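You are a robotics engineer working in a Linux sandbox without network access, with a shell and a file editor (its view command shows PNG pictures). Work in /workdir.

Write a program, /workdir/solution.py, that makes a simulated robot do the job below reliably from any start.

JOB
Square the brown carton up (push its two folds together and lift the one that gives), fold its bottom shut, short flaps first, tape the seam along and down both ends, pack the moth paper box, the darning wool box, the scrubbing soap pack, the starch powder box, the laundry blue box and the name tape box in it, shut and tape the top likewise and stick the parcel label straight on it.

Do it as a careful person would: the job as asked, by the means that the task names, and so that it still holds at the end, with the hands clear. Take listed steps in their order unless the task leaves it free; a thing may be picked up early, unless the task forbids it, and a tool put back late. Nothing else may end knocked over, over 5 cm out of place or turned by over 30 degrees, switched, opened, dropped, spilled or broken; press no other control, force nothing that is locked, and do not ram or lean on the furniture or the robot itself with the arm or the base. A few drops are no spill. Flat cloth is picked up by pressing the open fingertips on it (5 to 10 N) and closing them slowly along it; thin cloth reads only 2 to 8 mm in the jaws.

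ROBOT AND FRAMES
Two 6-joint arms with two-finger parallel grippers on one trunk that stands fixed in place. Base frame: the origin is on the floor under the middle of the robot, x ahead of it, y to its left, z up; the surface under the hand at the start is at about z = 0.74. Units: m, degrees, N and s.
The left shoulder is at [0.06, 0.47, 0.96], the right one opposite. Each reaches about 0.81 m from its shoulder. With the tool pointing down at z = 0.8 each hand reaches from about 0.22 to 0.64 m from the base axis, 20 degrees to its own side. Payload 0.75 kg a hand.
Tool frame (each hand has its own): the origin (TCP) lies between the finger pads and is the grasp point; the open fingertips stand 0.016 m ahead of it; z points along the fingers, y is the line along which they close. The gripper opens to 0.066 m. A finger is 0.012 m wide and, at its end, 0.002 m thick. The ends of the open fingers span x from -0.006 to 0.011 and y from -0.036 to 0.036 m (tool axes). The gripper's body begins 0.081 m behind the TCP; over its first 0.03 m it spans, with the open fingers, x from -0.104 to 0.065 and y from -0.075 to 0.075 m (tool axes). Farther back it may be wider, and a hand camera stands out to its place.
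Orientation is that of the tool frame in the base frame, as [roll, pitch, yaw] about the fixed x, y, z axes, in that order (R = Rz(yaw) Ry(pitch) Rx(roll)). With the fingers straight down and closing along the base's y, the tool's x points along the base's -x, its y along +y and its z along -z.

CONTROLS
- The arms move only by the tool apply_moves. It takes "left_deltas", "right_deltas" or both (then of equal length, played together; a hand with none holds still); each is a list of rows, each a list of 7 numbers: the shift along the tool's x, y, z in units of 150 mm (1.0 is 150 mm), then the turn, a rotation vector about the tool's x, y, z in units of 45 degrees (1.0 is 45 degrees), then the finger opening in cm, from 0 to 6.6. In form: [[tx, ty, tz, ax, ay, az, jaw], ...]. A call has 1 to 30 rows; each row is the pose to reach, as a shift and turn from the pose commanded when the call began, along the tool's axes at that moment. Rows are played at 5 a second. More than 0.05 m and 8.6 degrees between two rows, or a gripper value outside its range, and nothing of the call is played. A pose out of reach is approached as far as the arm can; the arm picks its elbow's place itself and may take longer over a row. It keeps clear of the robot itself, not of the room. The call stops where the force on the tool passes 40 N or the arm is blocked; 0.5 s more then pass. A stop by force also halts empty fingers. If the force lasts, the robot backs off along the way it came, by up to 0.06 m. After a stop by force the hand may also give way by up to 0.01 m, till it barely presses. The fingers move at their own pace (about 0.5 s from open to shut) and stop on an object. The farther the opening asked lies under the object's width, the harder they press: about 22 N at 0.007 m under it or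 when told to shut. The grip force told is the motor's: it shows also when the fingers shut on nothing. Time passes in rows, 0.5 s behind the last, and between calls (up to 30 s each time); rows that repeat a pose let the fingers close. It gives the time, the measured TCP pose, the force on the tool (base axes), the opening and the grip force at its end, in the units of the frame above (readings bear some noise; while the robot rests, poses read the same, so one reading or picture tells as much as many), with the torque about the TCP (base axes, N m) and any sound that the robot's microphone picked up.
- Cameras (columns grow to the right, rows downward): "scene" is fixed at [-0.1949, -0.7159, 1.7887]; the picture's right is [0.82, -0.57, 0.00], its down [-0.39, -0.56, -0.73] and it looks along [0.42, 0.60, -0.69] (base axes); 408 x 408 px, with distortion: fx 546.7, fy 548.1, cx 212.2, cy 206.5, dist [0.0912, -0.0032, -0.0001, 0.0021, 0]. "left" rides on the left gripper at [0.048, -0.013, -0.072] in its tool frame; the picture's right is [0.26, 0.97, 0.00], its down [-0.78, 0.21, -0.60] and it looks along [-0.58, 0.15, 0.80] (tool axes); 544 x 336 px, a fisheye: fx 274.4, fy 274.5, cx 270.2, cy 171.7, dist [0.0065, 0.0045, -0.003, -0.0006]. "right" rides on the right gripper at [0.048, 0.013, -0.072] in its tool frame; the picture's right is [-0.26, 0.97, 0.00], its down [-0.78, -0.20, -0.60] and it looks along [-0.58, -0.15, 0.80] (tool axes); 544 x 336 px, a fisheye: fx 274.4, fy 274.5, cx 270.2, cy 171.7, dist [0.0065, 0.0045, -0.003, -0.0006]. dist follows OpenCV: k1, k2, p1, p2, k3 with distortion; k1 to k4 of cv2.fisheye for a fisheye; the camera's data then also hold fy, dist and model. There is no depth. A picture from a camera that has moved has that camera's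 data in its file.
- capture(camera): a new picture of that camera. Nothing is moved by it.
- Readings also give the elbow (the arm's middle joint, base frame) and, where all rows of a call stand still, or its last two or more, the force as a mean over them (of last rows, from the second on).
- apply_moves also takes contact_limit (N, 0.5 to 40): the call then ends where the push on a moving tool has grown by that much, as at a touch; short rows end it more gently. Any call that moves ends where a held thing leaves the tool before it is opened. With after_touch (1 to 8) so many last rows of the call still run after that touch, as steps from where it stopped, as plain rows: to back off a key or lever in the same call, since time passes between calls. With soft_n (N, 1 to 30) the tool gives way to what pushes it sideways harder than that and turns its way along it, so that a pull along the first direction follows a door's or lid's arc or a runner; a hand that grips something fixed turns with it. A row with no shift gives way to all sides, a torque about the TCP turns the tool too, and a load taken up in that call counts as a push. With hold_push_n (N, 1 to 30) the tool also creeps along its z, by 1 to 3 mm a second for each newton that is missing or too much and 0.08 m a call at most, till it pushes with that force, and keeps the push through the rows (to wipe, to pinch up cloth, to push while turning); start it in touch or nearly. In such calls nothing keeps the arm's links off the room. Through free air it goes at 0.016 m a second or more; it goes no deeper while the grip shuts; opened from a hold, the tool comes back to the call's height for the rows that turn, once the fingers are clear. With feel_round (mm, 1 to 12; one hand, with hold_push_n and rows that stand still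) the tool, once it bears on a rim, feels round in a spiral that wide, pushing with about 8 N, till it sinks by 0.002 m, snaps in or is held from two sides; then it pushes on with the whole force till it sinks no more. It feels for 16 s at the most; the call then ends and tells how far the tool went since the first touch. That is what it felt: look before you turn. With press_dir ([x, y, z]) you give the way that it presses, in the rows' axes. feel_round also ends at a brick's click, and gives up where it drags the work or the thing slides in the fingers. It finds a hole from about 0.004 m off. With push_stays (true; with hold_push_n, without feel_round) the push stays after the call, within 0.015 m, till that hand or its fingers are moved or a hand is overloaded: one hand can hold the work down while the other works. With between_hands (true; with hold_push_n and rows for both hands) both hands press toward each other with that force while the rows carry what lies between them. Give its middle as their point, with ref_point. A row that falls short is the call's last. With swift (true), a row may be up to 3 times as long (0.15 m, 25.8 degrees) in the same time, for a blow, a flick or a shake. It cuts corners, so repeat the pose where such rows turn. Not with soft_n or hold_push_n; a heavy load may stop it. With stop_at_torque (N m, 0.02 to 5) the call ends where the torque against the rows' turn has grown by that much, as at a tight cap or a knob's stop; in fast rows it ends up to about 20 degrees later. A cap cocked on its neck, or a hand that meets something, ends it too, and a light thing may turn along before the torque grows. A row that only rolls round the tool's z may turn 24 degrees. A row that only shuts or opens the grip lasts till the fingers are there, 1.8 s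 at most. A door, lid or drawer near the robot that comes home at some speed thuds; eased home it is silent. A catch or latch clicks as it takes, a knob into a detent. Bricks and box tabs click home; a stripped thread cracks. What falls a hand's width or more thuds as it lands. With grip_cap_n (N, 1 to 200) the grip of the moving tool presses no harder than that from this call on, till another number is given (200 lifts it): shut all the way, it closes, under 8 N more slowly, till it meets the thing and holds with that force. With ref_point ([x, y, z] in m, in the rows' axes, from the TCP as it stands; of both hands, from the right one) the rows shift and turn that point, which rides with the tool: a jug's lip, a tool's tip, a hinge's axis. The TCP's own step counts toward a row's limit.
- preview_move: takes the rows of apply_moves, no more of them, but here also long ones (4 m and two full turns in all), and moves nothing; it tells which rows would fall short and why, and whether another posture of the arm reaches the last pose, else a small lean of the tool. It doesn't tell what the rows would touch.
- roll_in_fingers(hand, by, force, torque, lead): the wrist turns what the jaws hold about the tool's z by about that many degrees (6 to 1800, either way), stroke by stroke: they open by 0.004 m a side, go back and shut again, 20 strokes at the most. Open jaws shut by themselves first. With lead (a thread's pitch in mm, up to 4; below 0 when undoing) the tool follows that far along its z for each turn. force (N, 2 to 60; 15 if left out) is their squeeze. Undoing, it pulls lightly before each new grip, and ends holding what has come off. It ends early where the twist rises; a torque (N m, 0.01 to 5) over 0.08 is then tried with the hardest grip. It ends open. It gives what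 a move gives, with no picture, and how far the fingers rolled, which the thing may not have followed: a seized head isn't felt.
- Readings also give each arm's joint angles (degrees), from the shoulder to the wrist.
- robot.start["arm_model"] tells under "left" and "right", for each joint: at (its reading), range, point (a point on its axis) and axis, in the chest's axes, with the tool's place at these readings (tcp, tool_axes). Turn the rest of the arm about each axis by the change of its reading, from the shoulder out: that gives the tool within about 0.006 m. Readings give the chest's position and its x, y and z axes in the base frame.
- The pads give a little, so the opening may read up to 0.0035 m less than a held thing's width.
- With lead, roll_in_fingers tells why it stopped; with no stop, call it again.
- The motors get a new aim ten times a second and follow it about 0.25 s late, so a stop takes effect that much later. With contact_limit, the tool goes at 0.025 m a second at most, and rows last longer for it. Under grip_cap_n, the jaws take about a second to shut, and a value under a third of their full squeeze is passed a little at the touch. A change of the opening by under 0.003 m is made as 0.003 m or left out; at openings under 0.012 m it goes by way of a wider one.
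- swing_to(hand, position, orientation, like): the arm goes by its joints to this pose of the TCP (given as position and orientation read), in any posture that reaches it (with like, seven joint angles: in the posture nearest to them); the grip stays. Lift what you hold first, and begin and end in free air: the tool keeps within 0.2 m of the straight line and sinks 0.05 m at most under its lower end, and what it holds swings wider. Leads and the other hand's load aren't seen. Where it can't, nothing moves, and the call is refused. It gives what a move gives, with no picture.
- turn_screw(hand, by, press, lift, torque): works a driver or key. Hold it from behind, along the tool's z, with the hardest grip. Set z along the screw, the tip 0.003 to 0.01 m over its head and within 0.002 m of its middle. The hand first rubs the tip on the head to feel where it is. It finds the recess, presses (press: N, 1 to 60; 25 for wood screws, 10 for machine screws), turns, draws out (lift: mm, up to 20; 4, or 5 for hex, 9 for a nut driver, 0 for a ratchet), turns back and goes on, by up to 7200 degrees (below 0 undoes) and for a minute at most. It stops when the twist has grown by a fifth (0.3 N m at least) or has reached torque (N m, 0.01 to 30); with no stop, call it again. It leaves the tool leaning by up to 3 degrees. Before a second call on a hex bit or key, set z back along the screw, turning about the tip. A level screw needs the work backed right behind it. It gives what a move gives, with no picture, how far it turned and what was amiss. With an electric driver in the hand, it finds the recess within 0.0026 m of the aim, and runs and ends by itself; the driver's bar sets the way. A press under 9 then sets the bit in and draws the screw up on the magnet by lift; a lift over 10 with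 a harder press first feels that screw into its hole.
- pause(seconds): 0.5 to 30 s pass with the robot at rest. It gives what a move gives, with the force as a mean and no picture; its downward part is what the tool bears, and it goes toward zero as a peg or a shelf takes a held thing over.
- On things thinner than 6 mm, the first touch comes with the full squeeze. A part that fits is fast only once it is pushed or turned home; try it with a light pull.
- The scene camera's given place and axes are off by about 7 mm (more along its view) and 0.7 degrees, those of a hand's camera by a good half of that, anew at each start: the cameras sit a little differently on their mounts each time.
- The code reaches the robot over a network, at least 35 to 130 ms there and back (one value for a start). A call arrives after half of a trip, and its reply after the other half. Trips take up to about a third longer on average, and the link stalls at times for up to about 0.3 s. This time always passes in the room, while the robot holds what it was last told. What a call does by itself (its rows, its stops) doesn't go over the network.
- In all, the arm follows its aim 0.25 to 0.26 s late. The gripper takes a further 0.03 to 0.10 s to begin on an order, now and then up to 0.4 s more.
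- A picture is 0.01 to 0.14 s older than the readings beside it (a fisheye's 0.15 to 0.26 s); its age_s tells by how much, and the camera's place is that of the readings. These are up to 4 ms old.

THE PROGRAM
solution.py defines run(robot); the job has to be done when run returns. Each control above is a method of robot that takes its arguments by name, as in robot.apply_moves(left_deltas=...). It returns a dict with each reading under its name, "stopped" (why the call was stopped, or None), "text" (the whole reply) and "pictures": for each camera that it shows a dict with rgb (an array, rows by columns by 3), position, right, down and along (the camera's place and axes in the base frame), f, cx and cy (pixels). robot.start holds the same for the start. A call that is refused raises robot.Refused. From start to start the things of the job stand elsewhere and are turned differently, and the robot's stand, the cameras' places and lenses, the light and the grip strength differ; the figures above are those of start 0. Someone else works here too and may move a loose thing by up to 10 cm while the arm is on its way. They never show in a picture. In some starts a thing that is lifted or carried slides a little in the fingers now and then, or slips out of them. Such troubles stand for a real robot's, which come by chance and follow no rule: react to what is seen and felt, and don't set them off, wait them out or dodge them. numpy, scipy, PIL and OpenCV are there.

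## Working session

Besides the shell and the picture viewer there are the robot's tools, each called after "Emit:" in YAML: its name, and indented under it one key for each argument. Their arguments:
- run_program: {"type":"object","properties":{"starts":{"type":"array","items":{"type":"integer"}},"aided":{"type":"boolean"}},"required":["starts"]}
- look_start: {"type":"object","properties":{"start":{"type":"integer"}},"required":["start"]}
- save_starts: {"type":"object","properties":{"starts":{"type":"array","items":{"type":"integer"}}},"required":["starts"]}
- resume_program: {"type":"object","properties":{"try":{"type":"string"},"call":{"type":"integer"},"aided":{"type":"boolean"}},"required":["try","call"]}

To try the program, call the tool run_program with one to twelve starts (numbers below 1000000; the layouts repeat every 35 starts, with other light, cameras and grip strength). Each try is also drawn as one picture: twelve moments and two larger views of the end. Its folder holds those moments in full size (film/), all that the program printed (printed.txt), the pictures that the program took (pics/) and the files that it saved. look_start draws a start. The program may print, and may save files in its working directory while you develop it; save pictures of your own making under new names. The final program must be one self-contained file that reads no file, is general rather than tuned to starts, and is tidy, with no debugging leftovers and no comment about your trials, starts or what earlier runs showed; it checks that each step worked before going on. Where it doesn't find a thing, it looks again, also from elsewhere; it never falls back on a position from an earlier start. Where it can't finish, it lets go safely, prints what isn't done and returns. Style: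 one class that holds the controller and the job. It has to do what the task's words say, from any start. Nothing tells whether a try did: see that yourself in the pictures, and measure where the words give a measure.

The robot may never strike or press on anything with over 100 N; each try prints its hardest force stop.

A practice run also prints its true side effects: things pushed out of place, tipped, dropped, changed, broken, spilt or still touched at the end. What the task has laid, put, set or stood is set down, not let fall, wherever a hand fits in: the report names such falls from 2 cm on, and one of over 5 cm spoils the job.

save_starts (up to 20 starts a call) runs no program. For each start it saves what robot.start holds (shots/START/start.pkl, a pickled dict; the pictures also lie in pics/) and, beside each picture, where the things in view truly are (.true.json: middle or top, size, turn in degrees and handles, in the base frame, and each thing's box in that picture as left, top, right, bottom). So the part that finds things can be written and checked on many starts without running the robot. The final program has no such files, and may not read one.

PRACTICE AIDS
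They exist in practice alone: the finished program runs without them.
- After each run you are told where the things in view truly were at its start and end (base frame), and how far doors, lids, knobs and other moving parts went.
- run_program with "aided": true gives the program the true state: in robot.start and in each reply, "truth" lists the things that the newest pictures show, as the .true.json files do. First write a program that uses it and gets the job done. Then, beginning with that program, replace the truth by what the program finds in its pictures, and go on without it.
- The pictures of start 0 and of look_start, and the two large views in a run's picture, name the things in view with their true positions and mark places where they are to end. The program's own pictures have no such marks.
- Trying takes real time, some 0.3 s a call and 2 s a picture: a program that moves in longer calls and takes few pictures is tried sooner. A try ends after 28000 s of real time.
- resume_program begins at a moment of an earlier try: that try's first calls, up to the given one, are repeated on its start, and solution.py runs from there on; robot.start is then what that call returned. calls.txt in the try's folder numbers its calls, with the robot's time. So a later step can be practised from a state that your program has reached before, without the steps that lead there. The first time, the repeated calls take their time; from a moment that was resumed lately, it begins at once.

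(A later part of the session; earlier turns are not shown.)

```bash
cd /workdir; cat src/00_head.py src/10_arm.py src/20_camera.py
```

```text
"""Square up, tape, pack, shut and label a carton with two arms."""
import itertools
import re
from collections import namedtuple
from functools import partial
from types import SimpleNamespace

import cv2
import numpy as np
from scipy.spatial.distance import cdist
from scipy.spatial.transform import Rotation

HANDS = ("left", "right")
OTHER = {"left": "right", "right": "left"}
X, Y, UP = np.eye(3)
ZERO = np.zeros(3)
TABLE, BOARD_TOP = 0.74, 1.07

# A waypoint: TCP position, tool axes, opening (cm) and wanted push (N). None keeps the last value.
Aim = namedtuple("Aim", "p R jaw push", defaults=(None, None, None, None))


class Failed(Exception):
    """A step of the job did not work."""


# ---------------------------------------------------------------- geometry

def vec(*values):
    return np.array(values, float)


def unit(v):
    return np.asarray(v, float) / np.linalg.norm(v)


def turn(axis, degrees):
    return cv2.Rodrigues(unit(axis) * np.radians(degrees))[0]


def rx(degrees):
    return turn((1, 0, 0), degrees)


def ry(degrees):
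    return turn((0, 1, 0), degrees)


def rz(degrees):
    return turn((0, 0, 1), degrees)


def rotvec(R):
    """Rotation vector in degrees."""
    return np.degrees(Rotation.from_matrix(R).as_rotvec())


def from_rotvec(degrees):
    return cv2.Rodrigues(np.radians(np.asarray(degrees, float)))[0]


def axes(z, y):
    """Tool axes with the fingers along z, closing as nearly as possible along y."""
    z = unit(z)
    y = unit(y - z * np.dot(y, z))
    return np.column_stack([np.cross(y, z), y, z])


def sind(degrees):
    return np.sin(np.radians(degrees))


def cosd(degrees):
    return np.cos(np.radians(degrees))


def wrap(degrees, period=360):
    return (degrees + period / 2) % period - period / 2


def heading(v):
    return np.degrees(np.arctan2(v[1], v[0]))


def aim(point, R, offset, jaw=None, push=None):
    """The waypoint that puts the tool's point `offset` at `point`."""
    return Aim(point - R @ np.asarray(offset, float), R, jaw, push)


def placed(path, x, y, yaw):
    """Waypoints given in the frame of a thing that stands on the table, in the base frame."""
    if not isinstance(path, Aim):
        return [placed(point, x, y, yaw) for point in path]
    R = rz(yaw)
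    return Aim(R @ path.p + (x, y, TABLE), R @ path.R, path.jaw, R @ (ZERO if path.push is None else path.push))


def raised(point, height, jaw=None):
    return point._replace(p=point.p + height * UP, jaw=point.jaw if jaw is None else jaw)


def pair(stages):
    """The two hands' paths from stages that hold a waypoint for each."""
    return [list(path) for path in zip(*stages)]


def leaning(degrees):
    """Tool axes with the fingers down and toward +x, the hand's camera on the +x side."""
    return axes(vec(sind(degrees), 0, -cosd(degrees)), -Y)


DOWN = axes(-UP, Y)


# ---------------------------------------------------------------- arm model

SIDE = {"left": -1, "right": 1}
SHOULDER = {hand: vec(0.06, -0.47 * side, 0.96) for hand, side in SIDE.items()}
UPPER_ARM, FOREARM, WRIST_TO_TCP, ELBOW_OFFSET = 0.3059, 0.3, 0.2, 11.31
REACH = 0.601
JOINT_MIN, JOINT_MAX = vec(-175, -104, 2, -175, -105, -175), vec(175, 70, 178, 175, 126, 175)
JOINT_STIFFNESS = vec(86, 290, 300, 45, 93, 20)
JOINT_FRICTION, FRICTION_PER_SAG = vec(0.28, 0.21, 0.57, 0.19, 0.2, 0.41), vec(0, 0.45, 0, 1, 0, 0)
SLACK = vec(1.5, 1.8, 1.45, 0.4, 0.2, 0.5)  # share of the friction that a small reversal has to overcome


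def links(hand, q):
    """TCP, tool axes, elbow, wrist and the six joint axes."""
    side = SIDE[hand]
    waist = rz(side * q[0])
    elbow = SHOULDER[hand] + waist @ ry(q[1] + ELBOW_OFFSET)[:, 2] * UPPER_ARM
    forearm = waist @ ry(q[1] + q[2])
    wrist = elbow + forearm[:, 2] * FOREARM
    rolled = forearm @ rz(side * q[3])
    R = rolled @ ry(q[4]) @ rz(side * q[5])
    hinges = np.array([side * UP, waist[:, 1], waist[:, 1], side * forearm[:, 2], rolled[:, 1], side * R[:, 2]])
    return wrist + R[:, 2] * WRIST_TO_TCP, R, elbow, wrist, hinges


def forward(hand, q):
    return links(hand, q)[:2]


def stretch(hand, p, R):
    """Distance from the shoulder to the wrist."""
    return np.linalg.norm(p - R[:, 2] * WRIST_TO_TCP - SHOULDER[hand])


def postures(hand, p, R):
    """Both wrist postures for a pose; a pose out of reach is drawn in."""
    side = SIDE[hand]
    w = p - R[:, 2] * WRIST_TO_TCP - SHOULDER[hand]
    d = np.clip(np.linalg.norm(w), 0.06, REACH)
    waist, dip = heading(w), np.degrees(np.arctan2(np.hypot(w[0], w[1]), w[2]))
    upper = np.degrees(np.arccos((UPPER_ARM ** 2 + d * d - FOREARM ** 2) / (2 * UPPER_ARM * d)))
    lower = np.degrees(np.arccos((FOREARM ** 2 + d * d - UPPER_ARM ** 2) / (2 * FOREARM * d)))
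    shoulder = dip - upper - ELBOW_OFFSET
    M = (rz(waist) @ ry(dip + lower)).T @ R
    bend = np.degrees(np.arccos(np.clip(M[2, 2], -1, 1)))
    roll, twist = heading(M[:, 2]), np.degrees(np.arctan2(M[2, 1], -M[2, 0]))
    return [vec(side * waist, shoulder, dip + lower - shoulder, side * wrap(roll + flip), sign * bend,
                side * wrap(twist + flip)) for sign, flip in ((1, 0), (-1, 180))]


def nearest(hand, q, p, R):
    """The joint angles for a pose that follow on from q."""
    return min((q + wrap(other - q) for other in postures(hand, p, R)), key=lambda other: np.abs(other - q).sum())


def margin(q):
    return min((q - JOINT_MIN).min(), (JOINT_MAX - q).min())


def ease(hand, start, path):
    """How well the arm follows a path from these joint angles: 1 is with ease, below 0 it cannot."""
    q, least = start, 1.0
    for a, b in zip([path[0], *path], path):
        spin = rotvec(a.R.T @ b.R)
        count = 1 + int(max(np.linalg.norm(b.p - a.p) / 0.04, np.linalg.norm(spin) / 12))
        for t in np.arange(1, count + 1) / count:
            p, R = a.p + t * (b.p - a.p), a.R @ from_rotvec(t * spin)
            q = nearest(hand, q, p, R)
            least = min(least, margin(q) / 10, (abs(q[4]) - 6) / 10, (REACH - 0.002 - stretch(hand, p, R)) / 0.02)
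    return least


def posture(hand, path):
    """The ease of a path and the joint angles to begin it with; the wrist bent forward is preferred."""
    options = []
    for q in postures(hand, path[0].p, path[0].R):
        options.append((ease(hand, q, path), q))
        if options[-1][0] > 0.8:
            break
    return max(options, key=lambda option: option[0] + 0.1 * (option[1][4] > 0))


def yielding(hand, q, force, offset=(0, 0, 0)):
    """How far the joints give, in degrees, to a force on the tool's point `offset`."""
    p, R, elbow, wrist, hinges = links(hand, q)
    levers = p + R @ np.asarray(offset, float) - np.array([SHOULDER[hand]] * 2 + [elbow] + [wrist] * 3)
    return np.degrees(np.cross(hinges, levers) @ force / JOINT_STIFFNESS)


def sag(hand, q):
    """How far the joints give, in degrees, to the arm's own weight."""
    _, R, elbow, wrist, hinges = links(hand, q)
    shoulder, z = SHOULDER[hand], R[:, 2]
    levers = np.array([UP, 0.86 * (elbow - shoulder) + 2.06 * (wrist - shoulder) + 0.25 * z,
                       1.74 * (wrist - elbow), 0.5 * z, 0.37 * z, UP])
    return np.einsum("ij,ij->i", hinges, np.cross(levers, -UP))


# Points of the hand in its tool frame: the tip of the shut fingers, one finger's outside, and the rest.
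TIP, TIP_EDGE = vec(0.0025, 0, 0.016), vec(-0.003, 0, 0.016)
FINGER = np.array([(x, y, z) for xs, y, z in (((-0.003, 0.008), 0.002, 0.016), ((-0.013, 0.015), 0.015, -0.015),
                                              ((-0.022, 0.025), 0.024, -0.04)) for x in xs])
PALM = np.array([(x, y, z) for x in (-0.034, 0.019) for y in (-0.075, 0, 0.075) for z in (-0.072, -0.105)]
                + [(x, y, z) for x, zs in ((-0.104, (-0.087, -0.13)), (0.065, (-0.065, -0.1)))
                   for y in (-0.025, 0.025) for z in zs]
                + [(x, y, z) for x in (-0.03, 0.03) for y in (-0.035, 0.035) for z in (-0.16, -0.23)])
NOTHING = np.zeros((0, 3))
READY = vec(0, -25, 110)
ASIDE = vec(0, -30, 115, 0, 85, 0)
JOINT_SWEEP = vec(1, 1, 1, 0.5, 0.5, 0.25)


def body(hand, q, jaw, held=NOTHING):
    """Points on the underside of the forearm (the first six), on the hand and on what it holds."""
    p, R, elbow, wrist, _ = links(hand, q)
    finger = FINGER + (0, jaw / 200, 0)
    return np.vstack([elbow + np.arange(6)[:, None] * (wrist - elbow) / 5 - 0.035 * UP,
                      p + np.vstack([finger, finger * (1, -1, 1), PALM, held]) @ R.T])


def clearances(hand, points, blocks):
    """How far an arm's points stay from its own shoulder and from each block."""
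    return np.array([np.linalg.norm(points[6:] - SHOULDER[hand], axis=1).min() - 0.11,
                     *(block.distances(points).min() for block in blocks)])


def merit(hand, path, blocks):
    """How well an arm follows a path among blocks: 1 is with ease, below 0 it cannot."""
    if max(stretch(hand, point.p, point.R) for point in path) > REACH:
        return -1
    least, q = posture(hand, path)
    for point in path if least > 0 else []:
        q = nearest(hand, q, point.p, point.R)
        least = min(least, clearances(hand, body(hand, q, point.jaw or 0), blocks).min() / 0.008)
    return least


def sweep(change):
    """A measure of how far a change of the joints moves the hand."""
    return np.abs(change * JOINT_SWEEP).max(axis=-1)


class Block(namedtuple("Block", "centre yaw size top")):
    """An upright block that stands for a thing or for a place."""

    @property
    def pose(self):
        return self.centre[0], self.centre[1], self.yaw

    def distances(self, points):
        cos, sin = cosd(self.yaw), sind(self.yaw)
        flat = np.abs((points[:, :2] - self.centre[:2]) @ ((cos, -sin), (sin, cos))) - np.divide(self.size, 2)
        outside = np.column_stack([flat, points[:, 2] - self.top])
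        return np.linalg.norm(np.maximum(outside, 0), axis=1) + np.minimum(outside.max(axis=1), 0)

    def footprint(self):
        along, across = np.meshgrid(*(np.linspace(-size / 2, size / 2, 2 + int(size / 0.025)) for size in self.size))
        return np.column_stack([along.ravel(), across.ravel(), 0 * along.ravel()]) @ rz(self.yaw).T + (*self.centre[:2], 0)

    def gap(self, other):
        return other.distances(self.footprint()).min()


# ---------------------------------------------------------------- hand cameras

# How far an arm may truly be from its readings: six joints (degrees), its camera's place (mm) and axes (degrees).
FAULT_SPREAD = vec(2, 0.7, 1, 4, 2.5, 3, 3, 3, 3, 0.3, 0.3, 0.3)
GRID = np.s_[2::4, 2::4]


def grown(mask, size):
    return cv2.dilate(mask.astype(np.uint8), np.ones((size, size), np.uint8)) > 0


def shrunk(mask, size):
    return ~grown(~mask, size)


def opened(mask, size):
    """The mask without its thin parts."""
    return mask & grown(shrunk(mask, size + 1), size + 3)


def hulls(mask):
    """The mask with each of its patches filled out to its convex hull."""
    filled = np.zeros(mask.shape, np.uint8)
    for contour in cv2.findContours(mask.astype(np.uint8), cv2.RETR_EXTERNAL, cv2.CHAIN_APPROX_SIMPLE)[0]:
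        hull = cv2.convexHull(contour)
        cv2.fillPoly(filled, [hull if cv2.contourArea(hull) < 3 * cv2.contourArea(contour) else contour], 1)
    return filled > 0


def colours(rgb):
    """Masks of the things' colours, and of the dark grey of the robot, which may hide them."""
    h, s, v = cv2.split(cv2.cvtColor(cv2.GaussianBlur(rgb.astype(np.float32) / 255, (3, 3), 0.7), cv2.COLOR_RGB2HSV))

    def tone(first, last, saturation, value=0.2):
        return ((h - first) % 360 < (last - first) % 360) & (s > saturation) & (v > value)

    green, white, red = tone(80, 180, 0.09), (s < 0.16) & (v > 0.62), tone(350, 14, 0.45)
    vivid = green & (s > (np.median(s[green]) if green.any() else 0.2) + 0.11)
    printed = {"green": vivid, "purple": tone(245, 300, 0.2), "blue": tone(195, 240, 0.3), "red": red,
               "yellow": tone(42, 80, 0.65) | tone(47, 80, 0.52) | tone(56, 80, 0.38), "pink": tone(315, 2, 0.17, 0.3) & ~red}
    _, panels, stats, _ = cv2.connectedComponentsWithStats(np.uint8((white | (s < 0.3) & (v > 0.7)) & ~green), connectivity=4)
    masks = {"table": green & ~vivid, "white": white & ~green, "saturation": s,
             "grey": grown(shrunk((v < 0.56) & ((s < 0.27) | (s * v < 0.09)) & ~green | (v < 0.15), 5), 5)}
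    dark = (v < 0.2) & ~tone(80, 180, 0.09, 0.13)
    for name, mask in printed.items():
        core = shrunk(mask, 3)
        touching = np.bincount(panels[grown(core, 7)], minlength=len(stats))
        own = touching > 1.2 * np.sqrt(stats[:, cv2.CC_STAT_AREA])
        masks[name] = hulls(mask | (panels > 0) & own[panels] | dark & grown(core, 11))
    masks["carton"] = opened(tone(24, 60, 0.24, 0.22) & ~masks["yellow"], 4)
    masks["grey"] |= grown(shrunk(tone(20, 75, 0.2, 0) & (v <= 0.24), 3), 3)
    return masks


def view_of(hand, q, picture):
    """A picture with its camera's place in the tool frame; q are the joint angles as they read."""
    p, R = forward(hand, q)
    camera = Rotation.from_matrix(np.column_stack([picture[key] for key in ("right", "down", "along")])).as_matrix()
    view = SimpleNamespace(hand=hand, q=q, eye=R.T @ (picture["position"] - p), mount=R.T @ camera, patches={},
                           lens=np.array([[picture["f"], 0, picture["cx"]], [0, picture["fy"], picture["cy"]], [0, 0, 1]]),
                           dist=np.asarray(picture["dist"], float), masks=colours(picture["rgb"]))
    rows, columns = np.indices(picture["rgb"].shape[:2])
    view.rays = rays(view, np.stack([columns[GRID], rows[GRID]], axis=-1))
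    return view


def place(view, fault):
    """Set the true place and axes of the view's camera."""
    p, R = forward(view.hand, view.q + fault[:6])
    view.origin, view.axes = p + R @ (view.eye + fault[6:9] / 1000), R @ from_rotvec(fault[9:]) @ view.mount
    return view


def rays(view, pixels):
    """Directions of pixels in the camera's axes."""
    flat = cv2.fisheye.undistortPoints(np.asarray(pixels, float).reshape(-1, 1, 2), view.lens, view.dist)[:, 0]
    directions = np.column_stack([flat, np.ones(len(flat))])
    return directions / np.linalg.norm(directions, axis=1, keepdims=True)


def project(view, points):
    """Pixels of points given in the base frame."""
    x, y, z = np.moveaxis((np.asarray(points) - view.origin) @ view.axes, -1, 0)
    radius = np.hypot(x, y) + 1e-12
    angle = np.minimum(np.arctan2(radius, z), 1.5)
    scale = angle * np.polyval([*view.dist[::-1], 1], angle ** 2) / radius
    return np.stack([x * scale, y * scale], axis=-1) * np.diag(view.lens)[:2] + view.lens[:2, 2]


def shows(view, colour, points):
    """How much of a colour the points show, and which of them can be seen at all."""
    column, row = np.moveaxis(np.rint(project(view, points)).astype(int), -1, 0)
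    height, width = view.masks[colour].shape
    inside = (column >= 0) & (column < width) & (row >= 0) & (row < height)
    column, row = column * inside, row * inside
    return inside * view.masks[colour][row, column], inside & ~view.masks["grey"][row, column]


def patches(view, colour):
    """A colour's patches: their areas and middles, the grid cells they fill and the rays along their borders.

    Borders are left out where the robot or the picture's edge cuts a patch off."""
    if colour not in view.patches:
        mask = shrunk(grown(view.masks[colour], 3), 3).astype(np.uint8)
        cut = np.pad(grown(view.masks["grey"] & (colour != "white"), 7)[3:-3, 3:-3], 3, constant_values=True)
        found, filled = SimpleNamespace(middles=[], border=NOTHING), np.zeros_like(mask)
        hollow = colour == "carton"
        for contour in cv2.findContours(mask, cv2.RETR_LIST if hollow else cv2.RETR_EXTERNAL, cv2.CHAIN_APPROX_NONE)[0]:
            area, contour = cv2.contourArea(contour), contour[:, 0]
            if area > (600 if hollow else 50):
                along = np.roll(contour, -2, axis=0) - np.roll(contour, 2, axis=0)
                outward = along[:, ::-1] * (-1, 1) / (np.linalg.norm(along, axis=1, keepdims=True) + 1e-9)
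                border = rays(view, contour + 0.45 * outward)
                found.middles.append((area, unit(border.mean(axis=0))))
                found.border = np.vstack([found.border, border[~cut[contour[:, 1], contour[:, 0]]][::2]])
                cv2.drawContours(filled, [contour], 0, 1, cv2.FILLED)
        found.cells = (filled & mask if hollow else filled)[GRID].ravel() > 0
        view.patches[colour] = found
    return view.patches[colour]


def beyond(view, solids, directions):
    """How many pixels the rays pass outside the silhouette of some convex solids; negative inside."""
    distances = []
    for corners in solids:
        corners = (corners - view.origin) @ view.axes
        middle = unit(corners.mean(axis=0))
        flat = corners[:, :2] - np.outer(corners @ middle, middle[:2])
        hull = corners[cv2.convexHull(np.float32(flat / np.maximum(corners @ middle, 1e-3)[:, None]), returnPoints=False)[:, 0]]
        planes = np.cross(hull, np.roll(hull, -1, axis=0))
        planes /= np.linalg.norm(planes, axis=1, keepdims=True) * -np.sign(planes.sum(axis=0) @ middle) + 1e-15
        distances.append((directions @ planes.T).max(axis=1))
    return np.min(distances, axis=0) * view.lens[0, 0]


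def adjust(residuals, start, spread, scales):
    """Robust least squares on pixel residuals, held near `start` by the given spreads."""
    x = np.array(start, float)
    for scale in scales:
        now = residuals(x)
        slopes = np.column_stack([(residuals(x + step) - now) / 0.01 for step in np.diag(0.01 * spread)])
        weighted = slopes.T * (0.1 / scale ** 2 / (1 + (now / (2 * scale)) ** 2) ** 2)
        x -= spread * np.linalg.solve(weighted @ slopes + np.eye(len(x)), weighted @ now + (x - start) / spread)
    return x


def agreement(views, colour, solids):
    """From 0 to 1: how well a colour fills the silhouette of the solids, and no more."""
    inside, around = [], []
    for view in views:
        cells, distances = patches(view, colour).cells, beyond(view, solids, view.rays)
        hidden = view.masks["grey"][GRID].ravel() & (colour != "white")
        inside.append(cells[(distances < -1.5) & ~hidden])
        around.append(cells[(distances > 1.5) & (distances < 7) & ~hidden])
    inside, around = np.concatenate(inside), np.concatenate(around)
    return inside.sum() / (len(inside) + 1) * (~around).sum() / (len(around) + 1)


def fit(views, colour, shape, starts, spread, enough=0.9):
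    """The best agreement and the values for which `shape` gives it, tried from several starts."""
    best = -1, None
    for x in starts:
        for gate, scales in ((45, (24, 16, 12, 8)), (20, (8, 4, 4)), (7, (2, 2, 1, 1))):
            solids, borders = shape(x), [patches(view, colour).border for view in views]
            borders = [border[np.abs(beyond(view, solids, border)) < gate] for view, border in zip(views, borders)]

            def residuals(values):
                moved = shape(values)
                return np.concatenate([beyond(view, moved, border) for view, border in zip(views, borders)])

            x = adjust(residuals, x, spread, scales)
        best = max(best, (agreement(views, colour, shape(x)), x), key=lambda pair: pair[0])
        if best[0] > enough:
            break
    return best


def spots(views, colour, height, count=3):
    """Where on the table the largest patches of a colour lie, taken at some height above it."""
    found = []
    for view in views:
        for area, middle in patches(view, colour).middles:
            ray = view.axes @ middle
            reach = (TABLE + height - view.origin[2]) / min(ray[2], -1e-3)
            x, y, _ = view.origin + reach * ray
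            if 0.2 < x < 0.8 and abs(y) < 0.85:
                found.append((area * min(reach, 0.5) ** 2, x, y))
    return [(x, y) for _, x, y in sorted(found, reverse=True)[:count]]


MAP = np.stack(np.meshgrid(np.arange(0.1, 0.95, 0.005), np.arange(-0.9, 0.9, 0.005), [TABLE], indexing="ij"), -1)[:, :, 0]


def chart(views, colour):
    """For each cell of the table's plane, the share of the views that see a colour there."""
    hits, seen = np.sum([shows(view, colour, MAP) for view in views], axis=0)
    return hits / np.maximum(seen, 1)


def largest(mask):
    """The points of the map in its largest connected patch."""
    _, labels, stats, _ = cv2.connectedComponentsWithStats(mask.astype(np.uint8))
    return MAP[labels == 1 + stats[1:, cv2.CC_STAT_AREA].argmax()] if mask.any() else NOTHING
```

```bash
cd /workdir; cat src/30_models.py
```

```text
# ---------------------------------------------------------------- the things' shapes

ITEMS = {"moth paper box": ("green", (0.09, 0.054, 0.024)), "darning wool box": ("purple", (0.088, 0.05, 0.03)),
         "scrubbing soap pack": ("yellow", (0.085, 0.052, 0.034)), "starch powder box": ("pink", (0.08, 0.05, 0.038)),
         "laundry blue box": ("blue", (0.075, 0.048, 0.03)), "name tape box": ("red", (0.07, 0.042, 0.026))}
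GUN, LABEL = "tape gun", "parcel label"
CUBE = np.array(list(itertools.product((0, 1), repeat=3)), float)
LONG, SHORT, HEIGHT, FLAP, CARD = 0.24, 0.17, 0.101, 0.0855, 0.0035
SHUT_HEIGHT = HEIGHT + 2 * CARD
LABEL_SIZE, FEEDER_TOP = (0.114, 0.076), 0.075
# The carton's axes run along its long walls, from its bottom to its top, and from its front to its back wall.
# Its attitude is its turn about the first of them, starting from how it lies at first.
LYING, INVERTED, UPRIGHT = 0, -90, 90
BOTTOM, TOP = 0, 1
LONG_FLAPS, SHORT_FLAPS = np.s_[0::2], np.s_[1::2]


def cuboid(size, centre=(0, 0, 0)):
    return (CUBE - 0.5) * size + centre


def carton_plates(attitude, wall, flaps):
    """Walls and flaps of the carton about its middle; flaps holds four angles for each end."""
    long_side, short_side, axis = vec(LONG, 0, 0), SHORT * vec(cosd(wall), 0, sind(wall)), vec(0, 1, 0)
    corner, plates = -(long_side + short_side) / 2, []
    for index, side in enumerate((long_side, short_side, -long_side, -short_side)):
        along = unit(side)
        out = vec(along[2], 0, -along[0])
        plates.append(corner - axis * HEIGHT / 2 + CUBE @ [side, axis * HEIGHT, out * CARD])
        for end, angle in zip((-axis, axis), flaps[:, index]):
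            hinge = corner + along * 0.004 + out * CARD / 2 + end * (HEIGHT / 2 - CARD * (index % 2))
            reach, face = end * cosd(angle) - out * sind(angle), out * cosd(angle) + end * sind(angle)
            plates.append(hinge - face * CARD / 2 + CUBE @ [side - along * 0.008, reach * FLAP, face * CARD])
        corner = corner + side
    return np.array(plates) @ rx(attitude).T


def resting(solids):
    return solids - UP * solids[..., 2].min()


def set_down(solids, x, y, yaw):
    R = rz(yaw)
    return [corners @ R.T + (x, y, TABLE) for corners in solids]


def measure_carton(views, attitude, starts, guess):
    """The agreement, pose, wall angle and flap angles that fit the views best; only flaps that stand up are measured."""
    free = np.zeros((2, 4), bool)
    free[int(attitude == UPRIGHT)] = attitude != LYING
    free &= guess < 75
    flaps = guess.copy()

    def shape(x):
        flaps[free] = x[4:]
        return set_down(resting(carton_plates(attitude, x[3], flaps)), *x[:3])

    spread = vec(0.03, 0.03, 15, 20 if attitude == LYING else 3, *[12] * free.sum())
    score, x = fit(views, "carton", shape, [vec(*start, *guess[free]) for start in starts], spread, 0.87)
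    flaps[free] = x[4:]
    return score, x[:3], x[3], flaps


# The red parts of the gun as it lies on its side, nose along x: its handle and the hub of its roll.
GUN_SHAPE = [cuboid((0.1275, 0.02, 0.03), (-0.0897, -0.0176, 0.028)),
             np.array([(0.034 + 0.0357 * cosd(a), 0.009 + 0.0357 * sind(a), 0.053) for a in range(0, 360, 15)])]
GUN_SIZE = (0.307, 0.125, 0.058)
LABEL_SHAPE = [cuboid((*LABEL_SIZE, 0.0005), (0, 0, FEEDER_TOP))]


def forms(name):
    """A thing's colour, and its solids and size for each way in which it may rest."""
    if name == GUN:
        return "red", [(GUN_SHAPE, GUN_SIZE)]
    if name == LABEL:
        return "white", [(LABEL_SHAPE, (*LABEL_SIZE, FEEDER_TOP))]
    colour, (length, width, height) = ITEMS[name]
    return colour, [([resting(cuboid(size))], size) for size in ((length, width, height), (length, height, width))]


def in_plain_sight(view, colour, solids):
    """Whether each of the solids is near and shows most of itself."""
    for corners in solids:
        middle = corners.mean(axis=0)
        inner = middle + np.multiply.outer((0.3, 0.7), corners - middle)
        if np.linalg.norm(middle - view.origin) > 0.55 or shows(view, colour, inner)[0].mean() < 0.6:
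            return False
    return True


def recognise(views, name, expected=None):
    """The block of a thing that the views show, or None."""
    colour, options = forms(name)
    best = 0.7, None
    for solids, size in options:
        starts = [vec(*expected.pose)] if expected else []
        starts += [vec(x, y, yaw) for x, y in spots(views, colour, 0.7 * size[2], 3 + len(views) // 2)
                   for yaw in range(0, 360 if name == GUN else 180, 45)]
        score, x = fit(views, colour, lambda x: set_down(solids, *x), starts, vec(0.03, 0.03, 30))
        if score > best[0] and any(in_plain_sight(view, colour, set_down(solids, *x)) for view in views):
            near = expected.yaw if expected and name in ITEMS else 0
            yaw = near + wrap(x[2] - near, 360 if name == GUN else 180)
            best = score, Block(vec(*x[:2], TABLE), yaw, size[:2], TABLE + size[2])
        if best[0] > 0.85:
            break
    return best[1]
```

```bash
cd /workdir; cat src/35_poses.py src/40_control.py
```

```text
# ---------------------------------------------------------------- the hands' poses at the things
# All are in the frame of the thing: on the table under its middle, x along its length. Those at the carton
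# are for the left hand at its -x end; turned by 180 degrees they serve the right hand.

def fold_aims(yaw, left, right, leans=(0, 0), push=ZERO):
    """The shut fingertips at these points of the base frame, at the two folds of the flat carton."""
    return (aim(left, rz(yaw) @ leaning(18 + leans[0]) @ rz(180), TIP_EDGE, 0, 0.85 * push),
            aim(right, rz(yaw + 180) @ leaning(22 + leans[1]) @ rz(180), TIP_EDGE, 0, -push))


def fork_aim(wall, force):
    """The right hand's open fingers astride the right fold; the frame lies at the left fold."""
    lean, jaw = np.interp(wall, (90, 135), (38, 24)), 0.03
    corner = vec(LONG + 2 * CARD * sind(wall) + SHORT * cosd(wall), 0, 2 * CARD + SHORT * sind(wall))
    tips = corner - jaw / 2 * vec(cosd(lean) + 2 * sind(lean) / np.tan(np.radians(max(wall, 90 - lean))), 0, sind(lean))
    push = vec(np.interp(wall, (60, 90), (4, 2)), 0, np.interp(wall, (60, 90), (1.5, 8)))
    return aim(tips, rz(180) @ leaning(lean) @ rz(-90), TIP, 100 * jaw, -force * push)


def squeeze_aim(hand, attitude, roll, hold, height, gap=0.0, force=0.0):
    """Open fingers on a short wall; `hold` is their place on it in the carton's axes."""
    side = rz(180 * HANDS.index(hand))
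    tilt = np.interp(attitude, (INVERTED, LYING, UPRIGHT), (10, 0, 17))
    point = rx(attitude) @ hold + height * UP - side @ X * (LONG / 2 + CARD + gap)
    return aim(point, rx(attitude + roll) @ side @ ry(tilt) @ axes(X, Y), TIP, 4.5, side @ X * force)


def short_flap_aim(hinge, angle, radius=0.06, force=0.0):
    """The shut fingertips on the outside of a short flap."""
    outside = vec(-cosd(angle), 0, sind(angle))
    point = vec(0.0015 - LONG / 2, 0, hinge) + radius * vec(sind(angle), 0, cosd(angle)) + 0.004 * outside
    return aim(point, leaning(np.interp(angle, (120, 150), (20, 3))), TIP, 0, -outside * force)


def holding_aim(hinge, angle, force=0.0):
    """The same beside the seam, with the hand beyond the carton's end, where a long flap can pass it."""
    point = short_flap_aim(hinge, angle, 0.045, force)
    return aim(point.p + point.R @ TIP + 0.035 * Y, leaning(55), TIP, 0, point.push)


def long_flap_aim(hinge, angle, side, force=0.0, gap=0.0, skew=0.0):
    """The shut fingers on the far long flap, outside it (side 1) or inside (-1).

    Their flank bears on its edge while it is steep, their tips on its face after that. Where it leans
    outward, the hand is skewed to reach round it."""
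    along, face = vec(0, -sind(angle), cosd(angle)), side * vec(0, cosd(angle), sind(angle))
    twist = rz(np.interp(angle, (-30, 0), (skew, 0)))
    on_edge = FLAP * along + twist @ (0.02 * (X - UP)) + side * (0.016 + gap) * Y
    on_face = 0.06 * along + 0.003 * face
    point = vec(0, SHORT / 2 - 0.0015, hinge) + on_edge + np.clip((side * angle - 35) / 45, 0, 1) * (on_face - on_edge)
    return aim(point, twist @ leaning(45), TIP, 0, -force * vec(0, 0.6 * face[1], max(face[2], 0.3)))


def couple_aims(azimuth, distance, lever, height):
    """Two fingertips on opposite walls, off their middles; the left one's wall faces `azimuth`."""
    point = rz(azimuth) @ vec(distance, lever, 0)
    return [aim(side * point + height * UP, axes(vec(0, -side, -1), side * X), TIP, 0) for side in (1, -1)]


# Held by its handle, the gun sinks nose down till the handle lies on the camera's housing.
GUN_GRIP, GUN_DROOP = Aim(vec(-0.055, -0.0175, 0.026), DOWN, 5.0), 41
GUN_IN_TOOL = ry(GUN_DROOP) @ DOWN
GUN_ROLLER = GUN_IN_TOOL @ vec(0.201, -0.0335, 0)


def roller_aim(x, z, slope, push=ZERO):
    """The gun's roller on the line of the seam; it travels toward -x, the handle `slope` degrees up from there."""
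    nose, flank = vec(cosd(slope), 0, -sind(slope)), vec(sind(slope), 0, cosd(slope))
    return aim(vec(x, 0, z), np.column_stack([nose, flank, np.cross(nose, flank)]) @ GUN_IN_TOOL.T, GUN_ROLLER, 0, push)


def gun_way_down(pose):
    """The gun's nose is set down first, and its handle is lowered about it."""
    arc = [Aim(GUN_GRIP.p + 0.2 * vec(1 - cosd(angle), 0, sind(angle)), DOWN, 0) for angle in (GUN_DROOP, 30, 20, 10, 0)]
    return placed([raised(arc[0], 0.07), raised(arc[0], 0.02), *arc], *pose)


def item_grip(block, lean, offset=0.0, flip=0):
    """Fingers across an item, `offset` along it and leaning toward its -x end, or the other way round."""
    depth = min(0.02, block.top - TABLE - 0.009)
    point = aim(vec(offset, 0, block.top - TABLE - depth), ry(-lean) @ DOWN, TIP)
    return Aim(rz(flip) @ point.p, rz(flip) @ point.R, min(6.6, 100 * block.size[1] + 2.2))


def rake_way(block, side, lean, pull):
    """The open fingers hook behind one long side of an item and pull it."""
    R = rz(90 * side) @ leaning(lean) @ rz(180)
    top, jaw = block.top - TABLE, 100 * block.size[0] - 3.5
    behind = block.size[1] / 2 + 0.01 + 0.012 * np.tan(np.radians(lean + 12))
    return placed([aim(vec(0, side * y, top + z), R, TIP, jaw) for y, z in (
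        (0, 0.08), (behind, 0.02), (behind, -0.009), (behind - 0.008 - pull, -0.009), (behind - pull, 0.06))], *block.pose)


def label_way_off(skew, pitch, roll):
    """Fingers above and below the label's free end, at its middle or, skewed, at a corner, and the way off the feeder."""
    pinch = aim(vec(-0.045, -0.0006 * skew, FEEDER_TOP), rz(skew) @ ry(pitch) @ axes(X, roll * UP), TIP, 2.4 / cosd(pitch - 20))
    return [pinch._replace(p=pinch.p + by) for by in (-0.035 * rz(skew) @ X, ZERO, vec(-0.03, 0, 0.01), vec(-0.03, 0, 0.08))]


def label_way_down(skew, roll):
    """The label's hanging end meets the carton's top first, and the rest is lowered about it."""
    R = ry(22 + abs(skew) / 5) @ rz(skew) @ axes(X, roll * UP)
    return [aim(vec(0.057 - 0.102 * cosd(angle), -0.0006 * skew, SHUT_HEIGHT + 0.102 * sind(angle) + up), R, TIP, 0)
            for angle, up in ((36, 0.04), (36, 0.005), (30, 0), (20, 0), (10, 0), (4, 0))]


# The items' places in the carton, in the order of the job: along it, across it, and the height of what lies below.
# The flat ones lie at the left end, so that the short flap there can be bent far down.
SLOTS = dict(zip(ITEMS, ((-0.05, -0.04, 0), (0.05, -0.04, 0), (0.05, 0.04, 0),
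                         (0.053, -0.043, 0.03), (0.053, 0.043, 0.034), (-0.05, 0.04, 0))))


def packing_grip(hand, name, block, flip):
    """The grip that keeps a hand clear of the carton's ends and of the items in it."""
    along = -SIDE[hand] * SLOTS[name][0]
    if along > 0 and name == list(ITEMS)[-1]:
        grip = item_grip(block, 4, -0.01, flip)
        return grip._replace(R=grip.R @ rz(180))
    return item_grip(block, 15 + 140 * along, -0.4 * along, flip)


def way_in(grip, pose):
    """The way to a grip, from where the hand's camera sees the thing."""
    back = 0.02 * grip.R[:, 0] - 0.09 * grip.R[:, 2]
    return placed([grip._replace(p=grip.p + (*back[:2], 0.09)), raised(grip, 0.035), grip], *pose)


class Packer:
    """The controller of both arms and the steps of the job."""

    def __init__(self, robot):
        self.robot = robot
        self.now = robot.start
        self.arm = {hand: SimpleNamespace(jaw=6.6, load=None, held=NOTHING, put_back=None, fault=np.zeros(12)) for hand in HANDS}
        self.blocks = {"table": Block(vec(0.6, 0), 0, (3, 3), TABLE + 0.08),
                       "stand": Block(vec(-0.2, 0), 0, (0.74, 1.4), TABLE + 0.09),
                       "board": Block(vec(0.85, 0), 0, (0.4, 1.0), BOARD_TOP)}
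        self.carton = SimpleNamespace(pose=None, attitude=LYING, wall=2.0, flaps=np.zeros((2, 4)), seen=np.zeros((2, 4)))
        self.free = self.bench = self.gun_home = None
        self.cameras, self.heard, self.stranded = {}, [], set()
        for hand in HANDS:
            self.rest(hand)
            if hand in self.now.get("pictures", {}):
                view = view_of(hand, self.reading(hand), self.now["pictures"][hand])
                self.cameras[hand] = view.eye, view.mount

    # ------------------------------------------------------------ motion

    def call(self, name, **arguments):
        reply = getattr(self.robot, name)(**arguments)
        if "left_position" in reply:
            self.now = reply
        self.heard += re.findall(r"heard: (.*)", reply["text"])
        return reply

    def reading(self, hand):
        """The joint angles as they read; the tool's pose tells them more finely."""
        q = np.delete(vec(*self.now[hand + "_joint angles"]), 2)
        R = Rotation.from_euler("xyz", self.now[hand + "_orientation"], degrees=True).as_matrix()
        return nearest(hand, q, vec(*self.now[hand + "_position"]), R) if abs(q[4]) > 8 else q

    def joints(self, hand):
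        return self.reading(hand) + self.arm[hand].fault[:6]

    def pose(self, hand):
        return forward(hand, self.joints(hand))

    def point(self, hand, offset):
        p, R = self.pose(hand)
        return p + R @ np.asarray(offset, float)

    def width(self, hand):
        return self.now[hand + "_width"]

    def rest(self, hand):
        """Take the place where the arm has come to rest as its goal."""
        arm = self.arm[hand]
        arm.p, arm.R = self.pose(hand)
        arm.q, arm.push, arm.way, arm.trim = self.joints(hand), ZERO, np.zeros(6), np.zeros(6)
        arm.command = self.lead(hand, arm.q, arm.way, arm.push)

    def lead(self, hand, q, way, push):
        """The pose to command so that the soft joints come to rest at q and press with `push`."""
        arm = self.arm[hand]
        give = sag(hand, q)
        if arm.load is not None:
            give = give + yielding(hand, q, -UP * arm.load[0], arm.load[1])
        friction = JOINT_FRICTION + FRICTION_PER_SAG * np.abs(give)
        return forward(hand, q - arm.fault[:6] - give + way * friction + yielding(hand, q, push) + arm.trim)

    def play(self, tracks, **options):
        """Play rows of (joint angles, opening, push) for one or both hands; tells why they were stopped."""
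        commands, origins = {hand: [] for hand in tracks}, []
        for index, rows in enumerate(zip(*tracks.values())):
            last = {hand: (commands[hand] or [self.arm[hand].command])[-1] for hand in tracks}
            goal = {}
            for hand, (q, jaw, push) in zip(tracks, rows):
                arm = self.arm[hand]
                arm.way = np.clip(arm.way + np.clip(2 * (q - arm.q) / 0.3, -2, 2), -1, 1)
                arm.q, arm.jaw, arm.push = q, jaw, push
                goal[hand] = self.lead(hand, q, arm.way, push)
            spin = {hand: rotvec(last[hand][1].T @ goal[hand][1]) for hand in tracks}
            count = max(1 + int(max(np.linalg.norm(goal[hand][0] - last[hand][0]) / 0.049,
                                    np.linalg.norm(spin[hand]) / 8.4)) for hand in tracks)
            origins += [index] * count
            for hand in tracks:
                p, R = last[hand][:2]
                commands[hand] += [(p + t * (goal[hand][0] - p), R @ from_rotvec(t * spin[hand]), self.arm[hand].jaw)
                                   for t in np.arange(1, count + 1) / count]
        for first in range(0, len(origins), 30):
            rows = {}
            for hand in tracks:
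                arm, part = self.arm[hand], commands[hand][first:first + 30]
                p, R = arm.command
                rows[hand + "_deltas"] = [[*map(float, R.T @ (there - p) / 0.15),
                                           *map(float, rotvec(R.T @ turned) / 45), float(jaw)]
                                          for there, turned, jaw in part]
                arm.command = part[-1][:2]
                arm.p, arm.R = forward(hand, arm.q)
            reply = self.call("apply_moves", **rows, **options)
            stopped = reply["stopped"] or ("out of reach" in reply["text"] and "out of reach")
            if stopped:
                done = origins[first + int(re.search(r"row (\d+)", reply["text"] + " row 1")[1]) - 1]
                return self.resume({hand: track[max(done, 1):] for hand, track in tracks.items()}, stopped, options)
        return None

    def resume(self, tracks, stopped, options):
        """A stop halts both arms. The rest of the rows is played if empty fingers only lost touch with a thing."""
        goals = {hand: (arm.q, arm.jaw, arm.push) for hand, arm in self.arm.items() if hand not in tracks}
        for hand in HANDS:
            self.rest(hand)
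        for hand, goal in goals.items():
            if goal[2].any():
                self.play({hand: [goal]})
        if "held thing" in stopped and not any(len(arm.held) for arm in self.arm.values()):
            return self.play(tracks, **options)
        if "passed its limit" in stopped:
            raise Failed("a hand ran into something")
        return stopped

    def move(self, left=None, right=None, step=0.03, swivel=5.5, **options):
        """Move one or both hands in straight lines through a waypoint each, or through lists of equal length."""
        paths = {hand: [path] if isinstance(path, Aim) else path
                 for hand, path in zip(HANDS, (left, right)) if path is not None}
        tracks = {hand: [] for hand in paths}
        last = {hand: Aim(arm.p, arm.R, arm.jaw, arm.push) for hand, arm in self.arm.items() if hand in paths}
        for aims in zip(*paths.values()):
            goal = {hand: Aim(*(old if new is None else new for old, new in zip(last[hand], target)))
                    for hand, target in zip(paths, aims)}
            spin = {hand: rotvec(last[hand].R.T @ goal[hand].R) for hand in paths}
            count = max(1, *(int(np.ceil(max(np.linalg.norm(goal[hand].p - last[hand].p) / step,
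                                             np.linalg.norm(spin[hand]) / swivel,
                                             np.linalg.norm(goal[hand].push - last[hand].push) / 3) - 1e-6))
                             for hand in paths))
            for hand, track in tracks.items():
                a, b = last[hand], goal[hand]
                for t in np.arange(1, count + 1) / count:
                    q = nearest(hand, track[-1][0] if track else self.arm[hand].q,
                                a.p + t * (b.p - a.p), a.R @ from_rotvec(t * spin[hand]))
                    track.append((q, b.jaw, a.push + t * (b.push - a.push)))
            last = goal
        return self.play(tracks, **options)

    def go(self, hand, path, **options):
        return self.move(**{hand: path}, **options)

    def shift(self, hand, by, jaw=None, push=None, **options):
        return self.go(hand, Aim(self.arm[hand].p + by, None, jaw, push), **options)

    def room(self, hand, q):
        """How far an arm and what it holds stay from the other arm, from its own shoulder and from each block."""
        arm, other = self.arm[hand], self.arm[OTHER[hand]]
        points, others = body(hand, q, arm.jaw, arm.held), body(OTHER[hand], other.q, other.jaw, other.held)
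        return np.append(cdist(points, others).min() - 0.04, clearances(hand, points, self.blocks.values()))

    def route(self, hand, goal):
        """What a way through free air lacks in room, and its corners in joint angles."""
        arm, ways = self.arm[hand], []

        def bent(q, like):
            return vec(*q[:4], arm.fault[4] + np.copysign(20.5, like[4]), q[5])

        start = arm.q if abs(arm.q[4]) > 12 else bent(arm.q, goal)
        for lifts in itertools.product((0, 12, 25, 40), repeat=2):
            first, last = (q - vec(0, np.clip(q[1] + 95, 0, lift), 0, 0, 0, 0) for q, lift in zip((start, goal), lifts))
            if start[4] * goal[4] > 0:
                ways.append([start, first, last, goal])
            for station in (first[:3], last[:3], READY):
                before, after = (np.concatenate([station, q[3:]]) for q in (start, goal))
                if start[4] * goal[4] > 0:
                    ways.append([start, first, before, after, last, goal])
                    continue
                for q in (before, after):  # the wrist is stretched in a step of its own
                    ways.append([start, first, before, bent(q, start), bent(q, goal), after, last, goal])
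        wanted = np.minimum(0.03, np.minimum(self.room(hand, start), self.room(hand, goal)) - 0.004)
        best = np.inf, None
        for way in sorted(ways, key=lambda way: sweep(np.diff(way, axis=0)).sum()):
            lack = 0
            for q in (q for a, b in zip(way, way[1:]) for q in np.linspace(a, b, 2 + int(sweep(b - a) / 4))[1:]):
                lack = max(lack, (wanted - self.room(hand, q)).max())
                if lack >= best[0]:
                    break
            best = min(best, (lack, [arm.q, *way]), key=lambda pair: pair[0])
            if lack <= 0:
                break
        return best

    def travel(self, left=None, right=None):
        """Go through free air to given joint angles or to the start of a path. An idle hand makes way."""
        for hand, target in zip(HANDS, (left, right)):
            if target is None:
                continue
            arm, other = self.arm[hand], self.arm[OTHER[hand]]
            if not isinstance(target, np.ndarray):
                arm.jaw = arm.jaw if target[0].jaw is None else target[0].jaw
                easy, target = posture(hand, target)
                if easy < -0.7:
                    raise Failed(f"the {hand} hand does not reach")
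            idle = not other.push.any() and not len(other.held) and (hand == "left" or left is None)
            lack, way = self.route(hand, target)
            if idle and target is not ASIDE and (lack > 0.01 or self.room(hand, target)[0] < 0.03):
                self.withdraw(OTHER[hand])
                way = self.route(hand, target)[1]
            stopped = self.follow(hand, way)
            for _ in range(2):
                if stopped == "out of reach":
                    stopped = self.follow(hand, self.route(hand, target)[1])
            if stopped:
                raise Failed(f"the {hand} arm was held up on its way: {stopped}")

    def follow(self, hand, way):
        """Go straight from corner to corner in joint angles; no row falls where the wrist is stretched."""
        arm, track = self.arm[hand], []
        for a, b in zip(way, way[1:]):
            poses = [forward(hand, q) for q in np.linspace(a, b, 13)]
            pace = max(max(np.linalg.norm(end[0] - begin[0]) / 0.044, np.linalg.norm(rotvec(begin[1].T @ end[1])) / 7.5)
                       for begin, end in zip(poses, poses[1:]))
            count = int(np.ceil(max(12 * pace, np.abs(b - a).max() / 8) - 1e-6))
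            track += list(np.linspace(a, b, 1 + (5 if a[4] * b[4] < 0 else count)))[1:]
        arm.trim = np.zeros(6)
        stopped = self.play({hand: [(q, arm.jaw, ZERO) for q in track + [way[-1]] * 2]})
        arm.command = self.lead(hand, self.joints(hand), arm.way, ZERO)
        return stopped

    def withdraw(self, hand):
        if sweep(self.arm[hand].q - ASIDE) > 5:
            self.travel(**{hand: ASIDE})

    def settle(self, *hands, tolerance=0.0012, tries=2):
        """Take out what the joints lack of their goal."""
        for _ in range(tries):
            tracks = {}
            for hand in hands:
                arm = self.arm[hand]
                if np.linalg.norm(arm.p - self.pose(hand)[0]) > tolerance:
                    lack = arm.q - self.joints(hand)
                    lack[np.abs(lack) < 0.08] = 0
                    arm.way = np.clip(arm.way + SLACK * np.sign(lack), -1, 1)
                    arm.trim = np.clip(arm.trim + 0.8 * lack, -3, 3)
                    tracks[hand] = [(arm.q, arm.jaw, arm.push)] * 2
            if not tracks:
                return
            self.play(tracks)

    def grip(self, hand, jaw, rows=4, **options):
        return self.go(hand, [Aim(jaw=jaw)] * rows, **options)

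    def touch(self, hand, by, limit=5):
        """Move until the tool meets something; tells whether it did."""
        return bool(self.shift(hand, by, step=0.004, contact_limit=limit))
```

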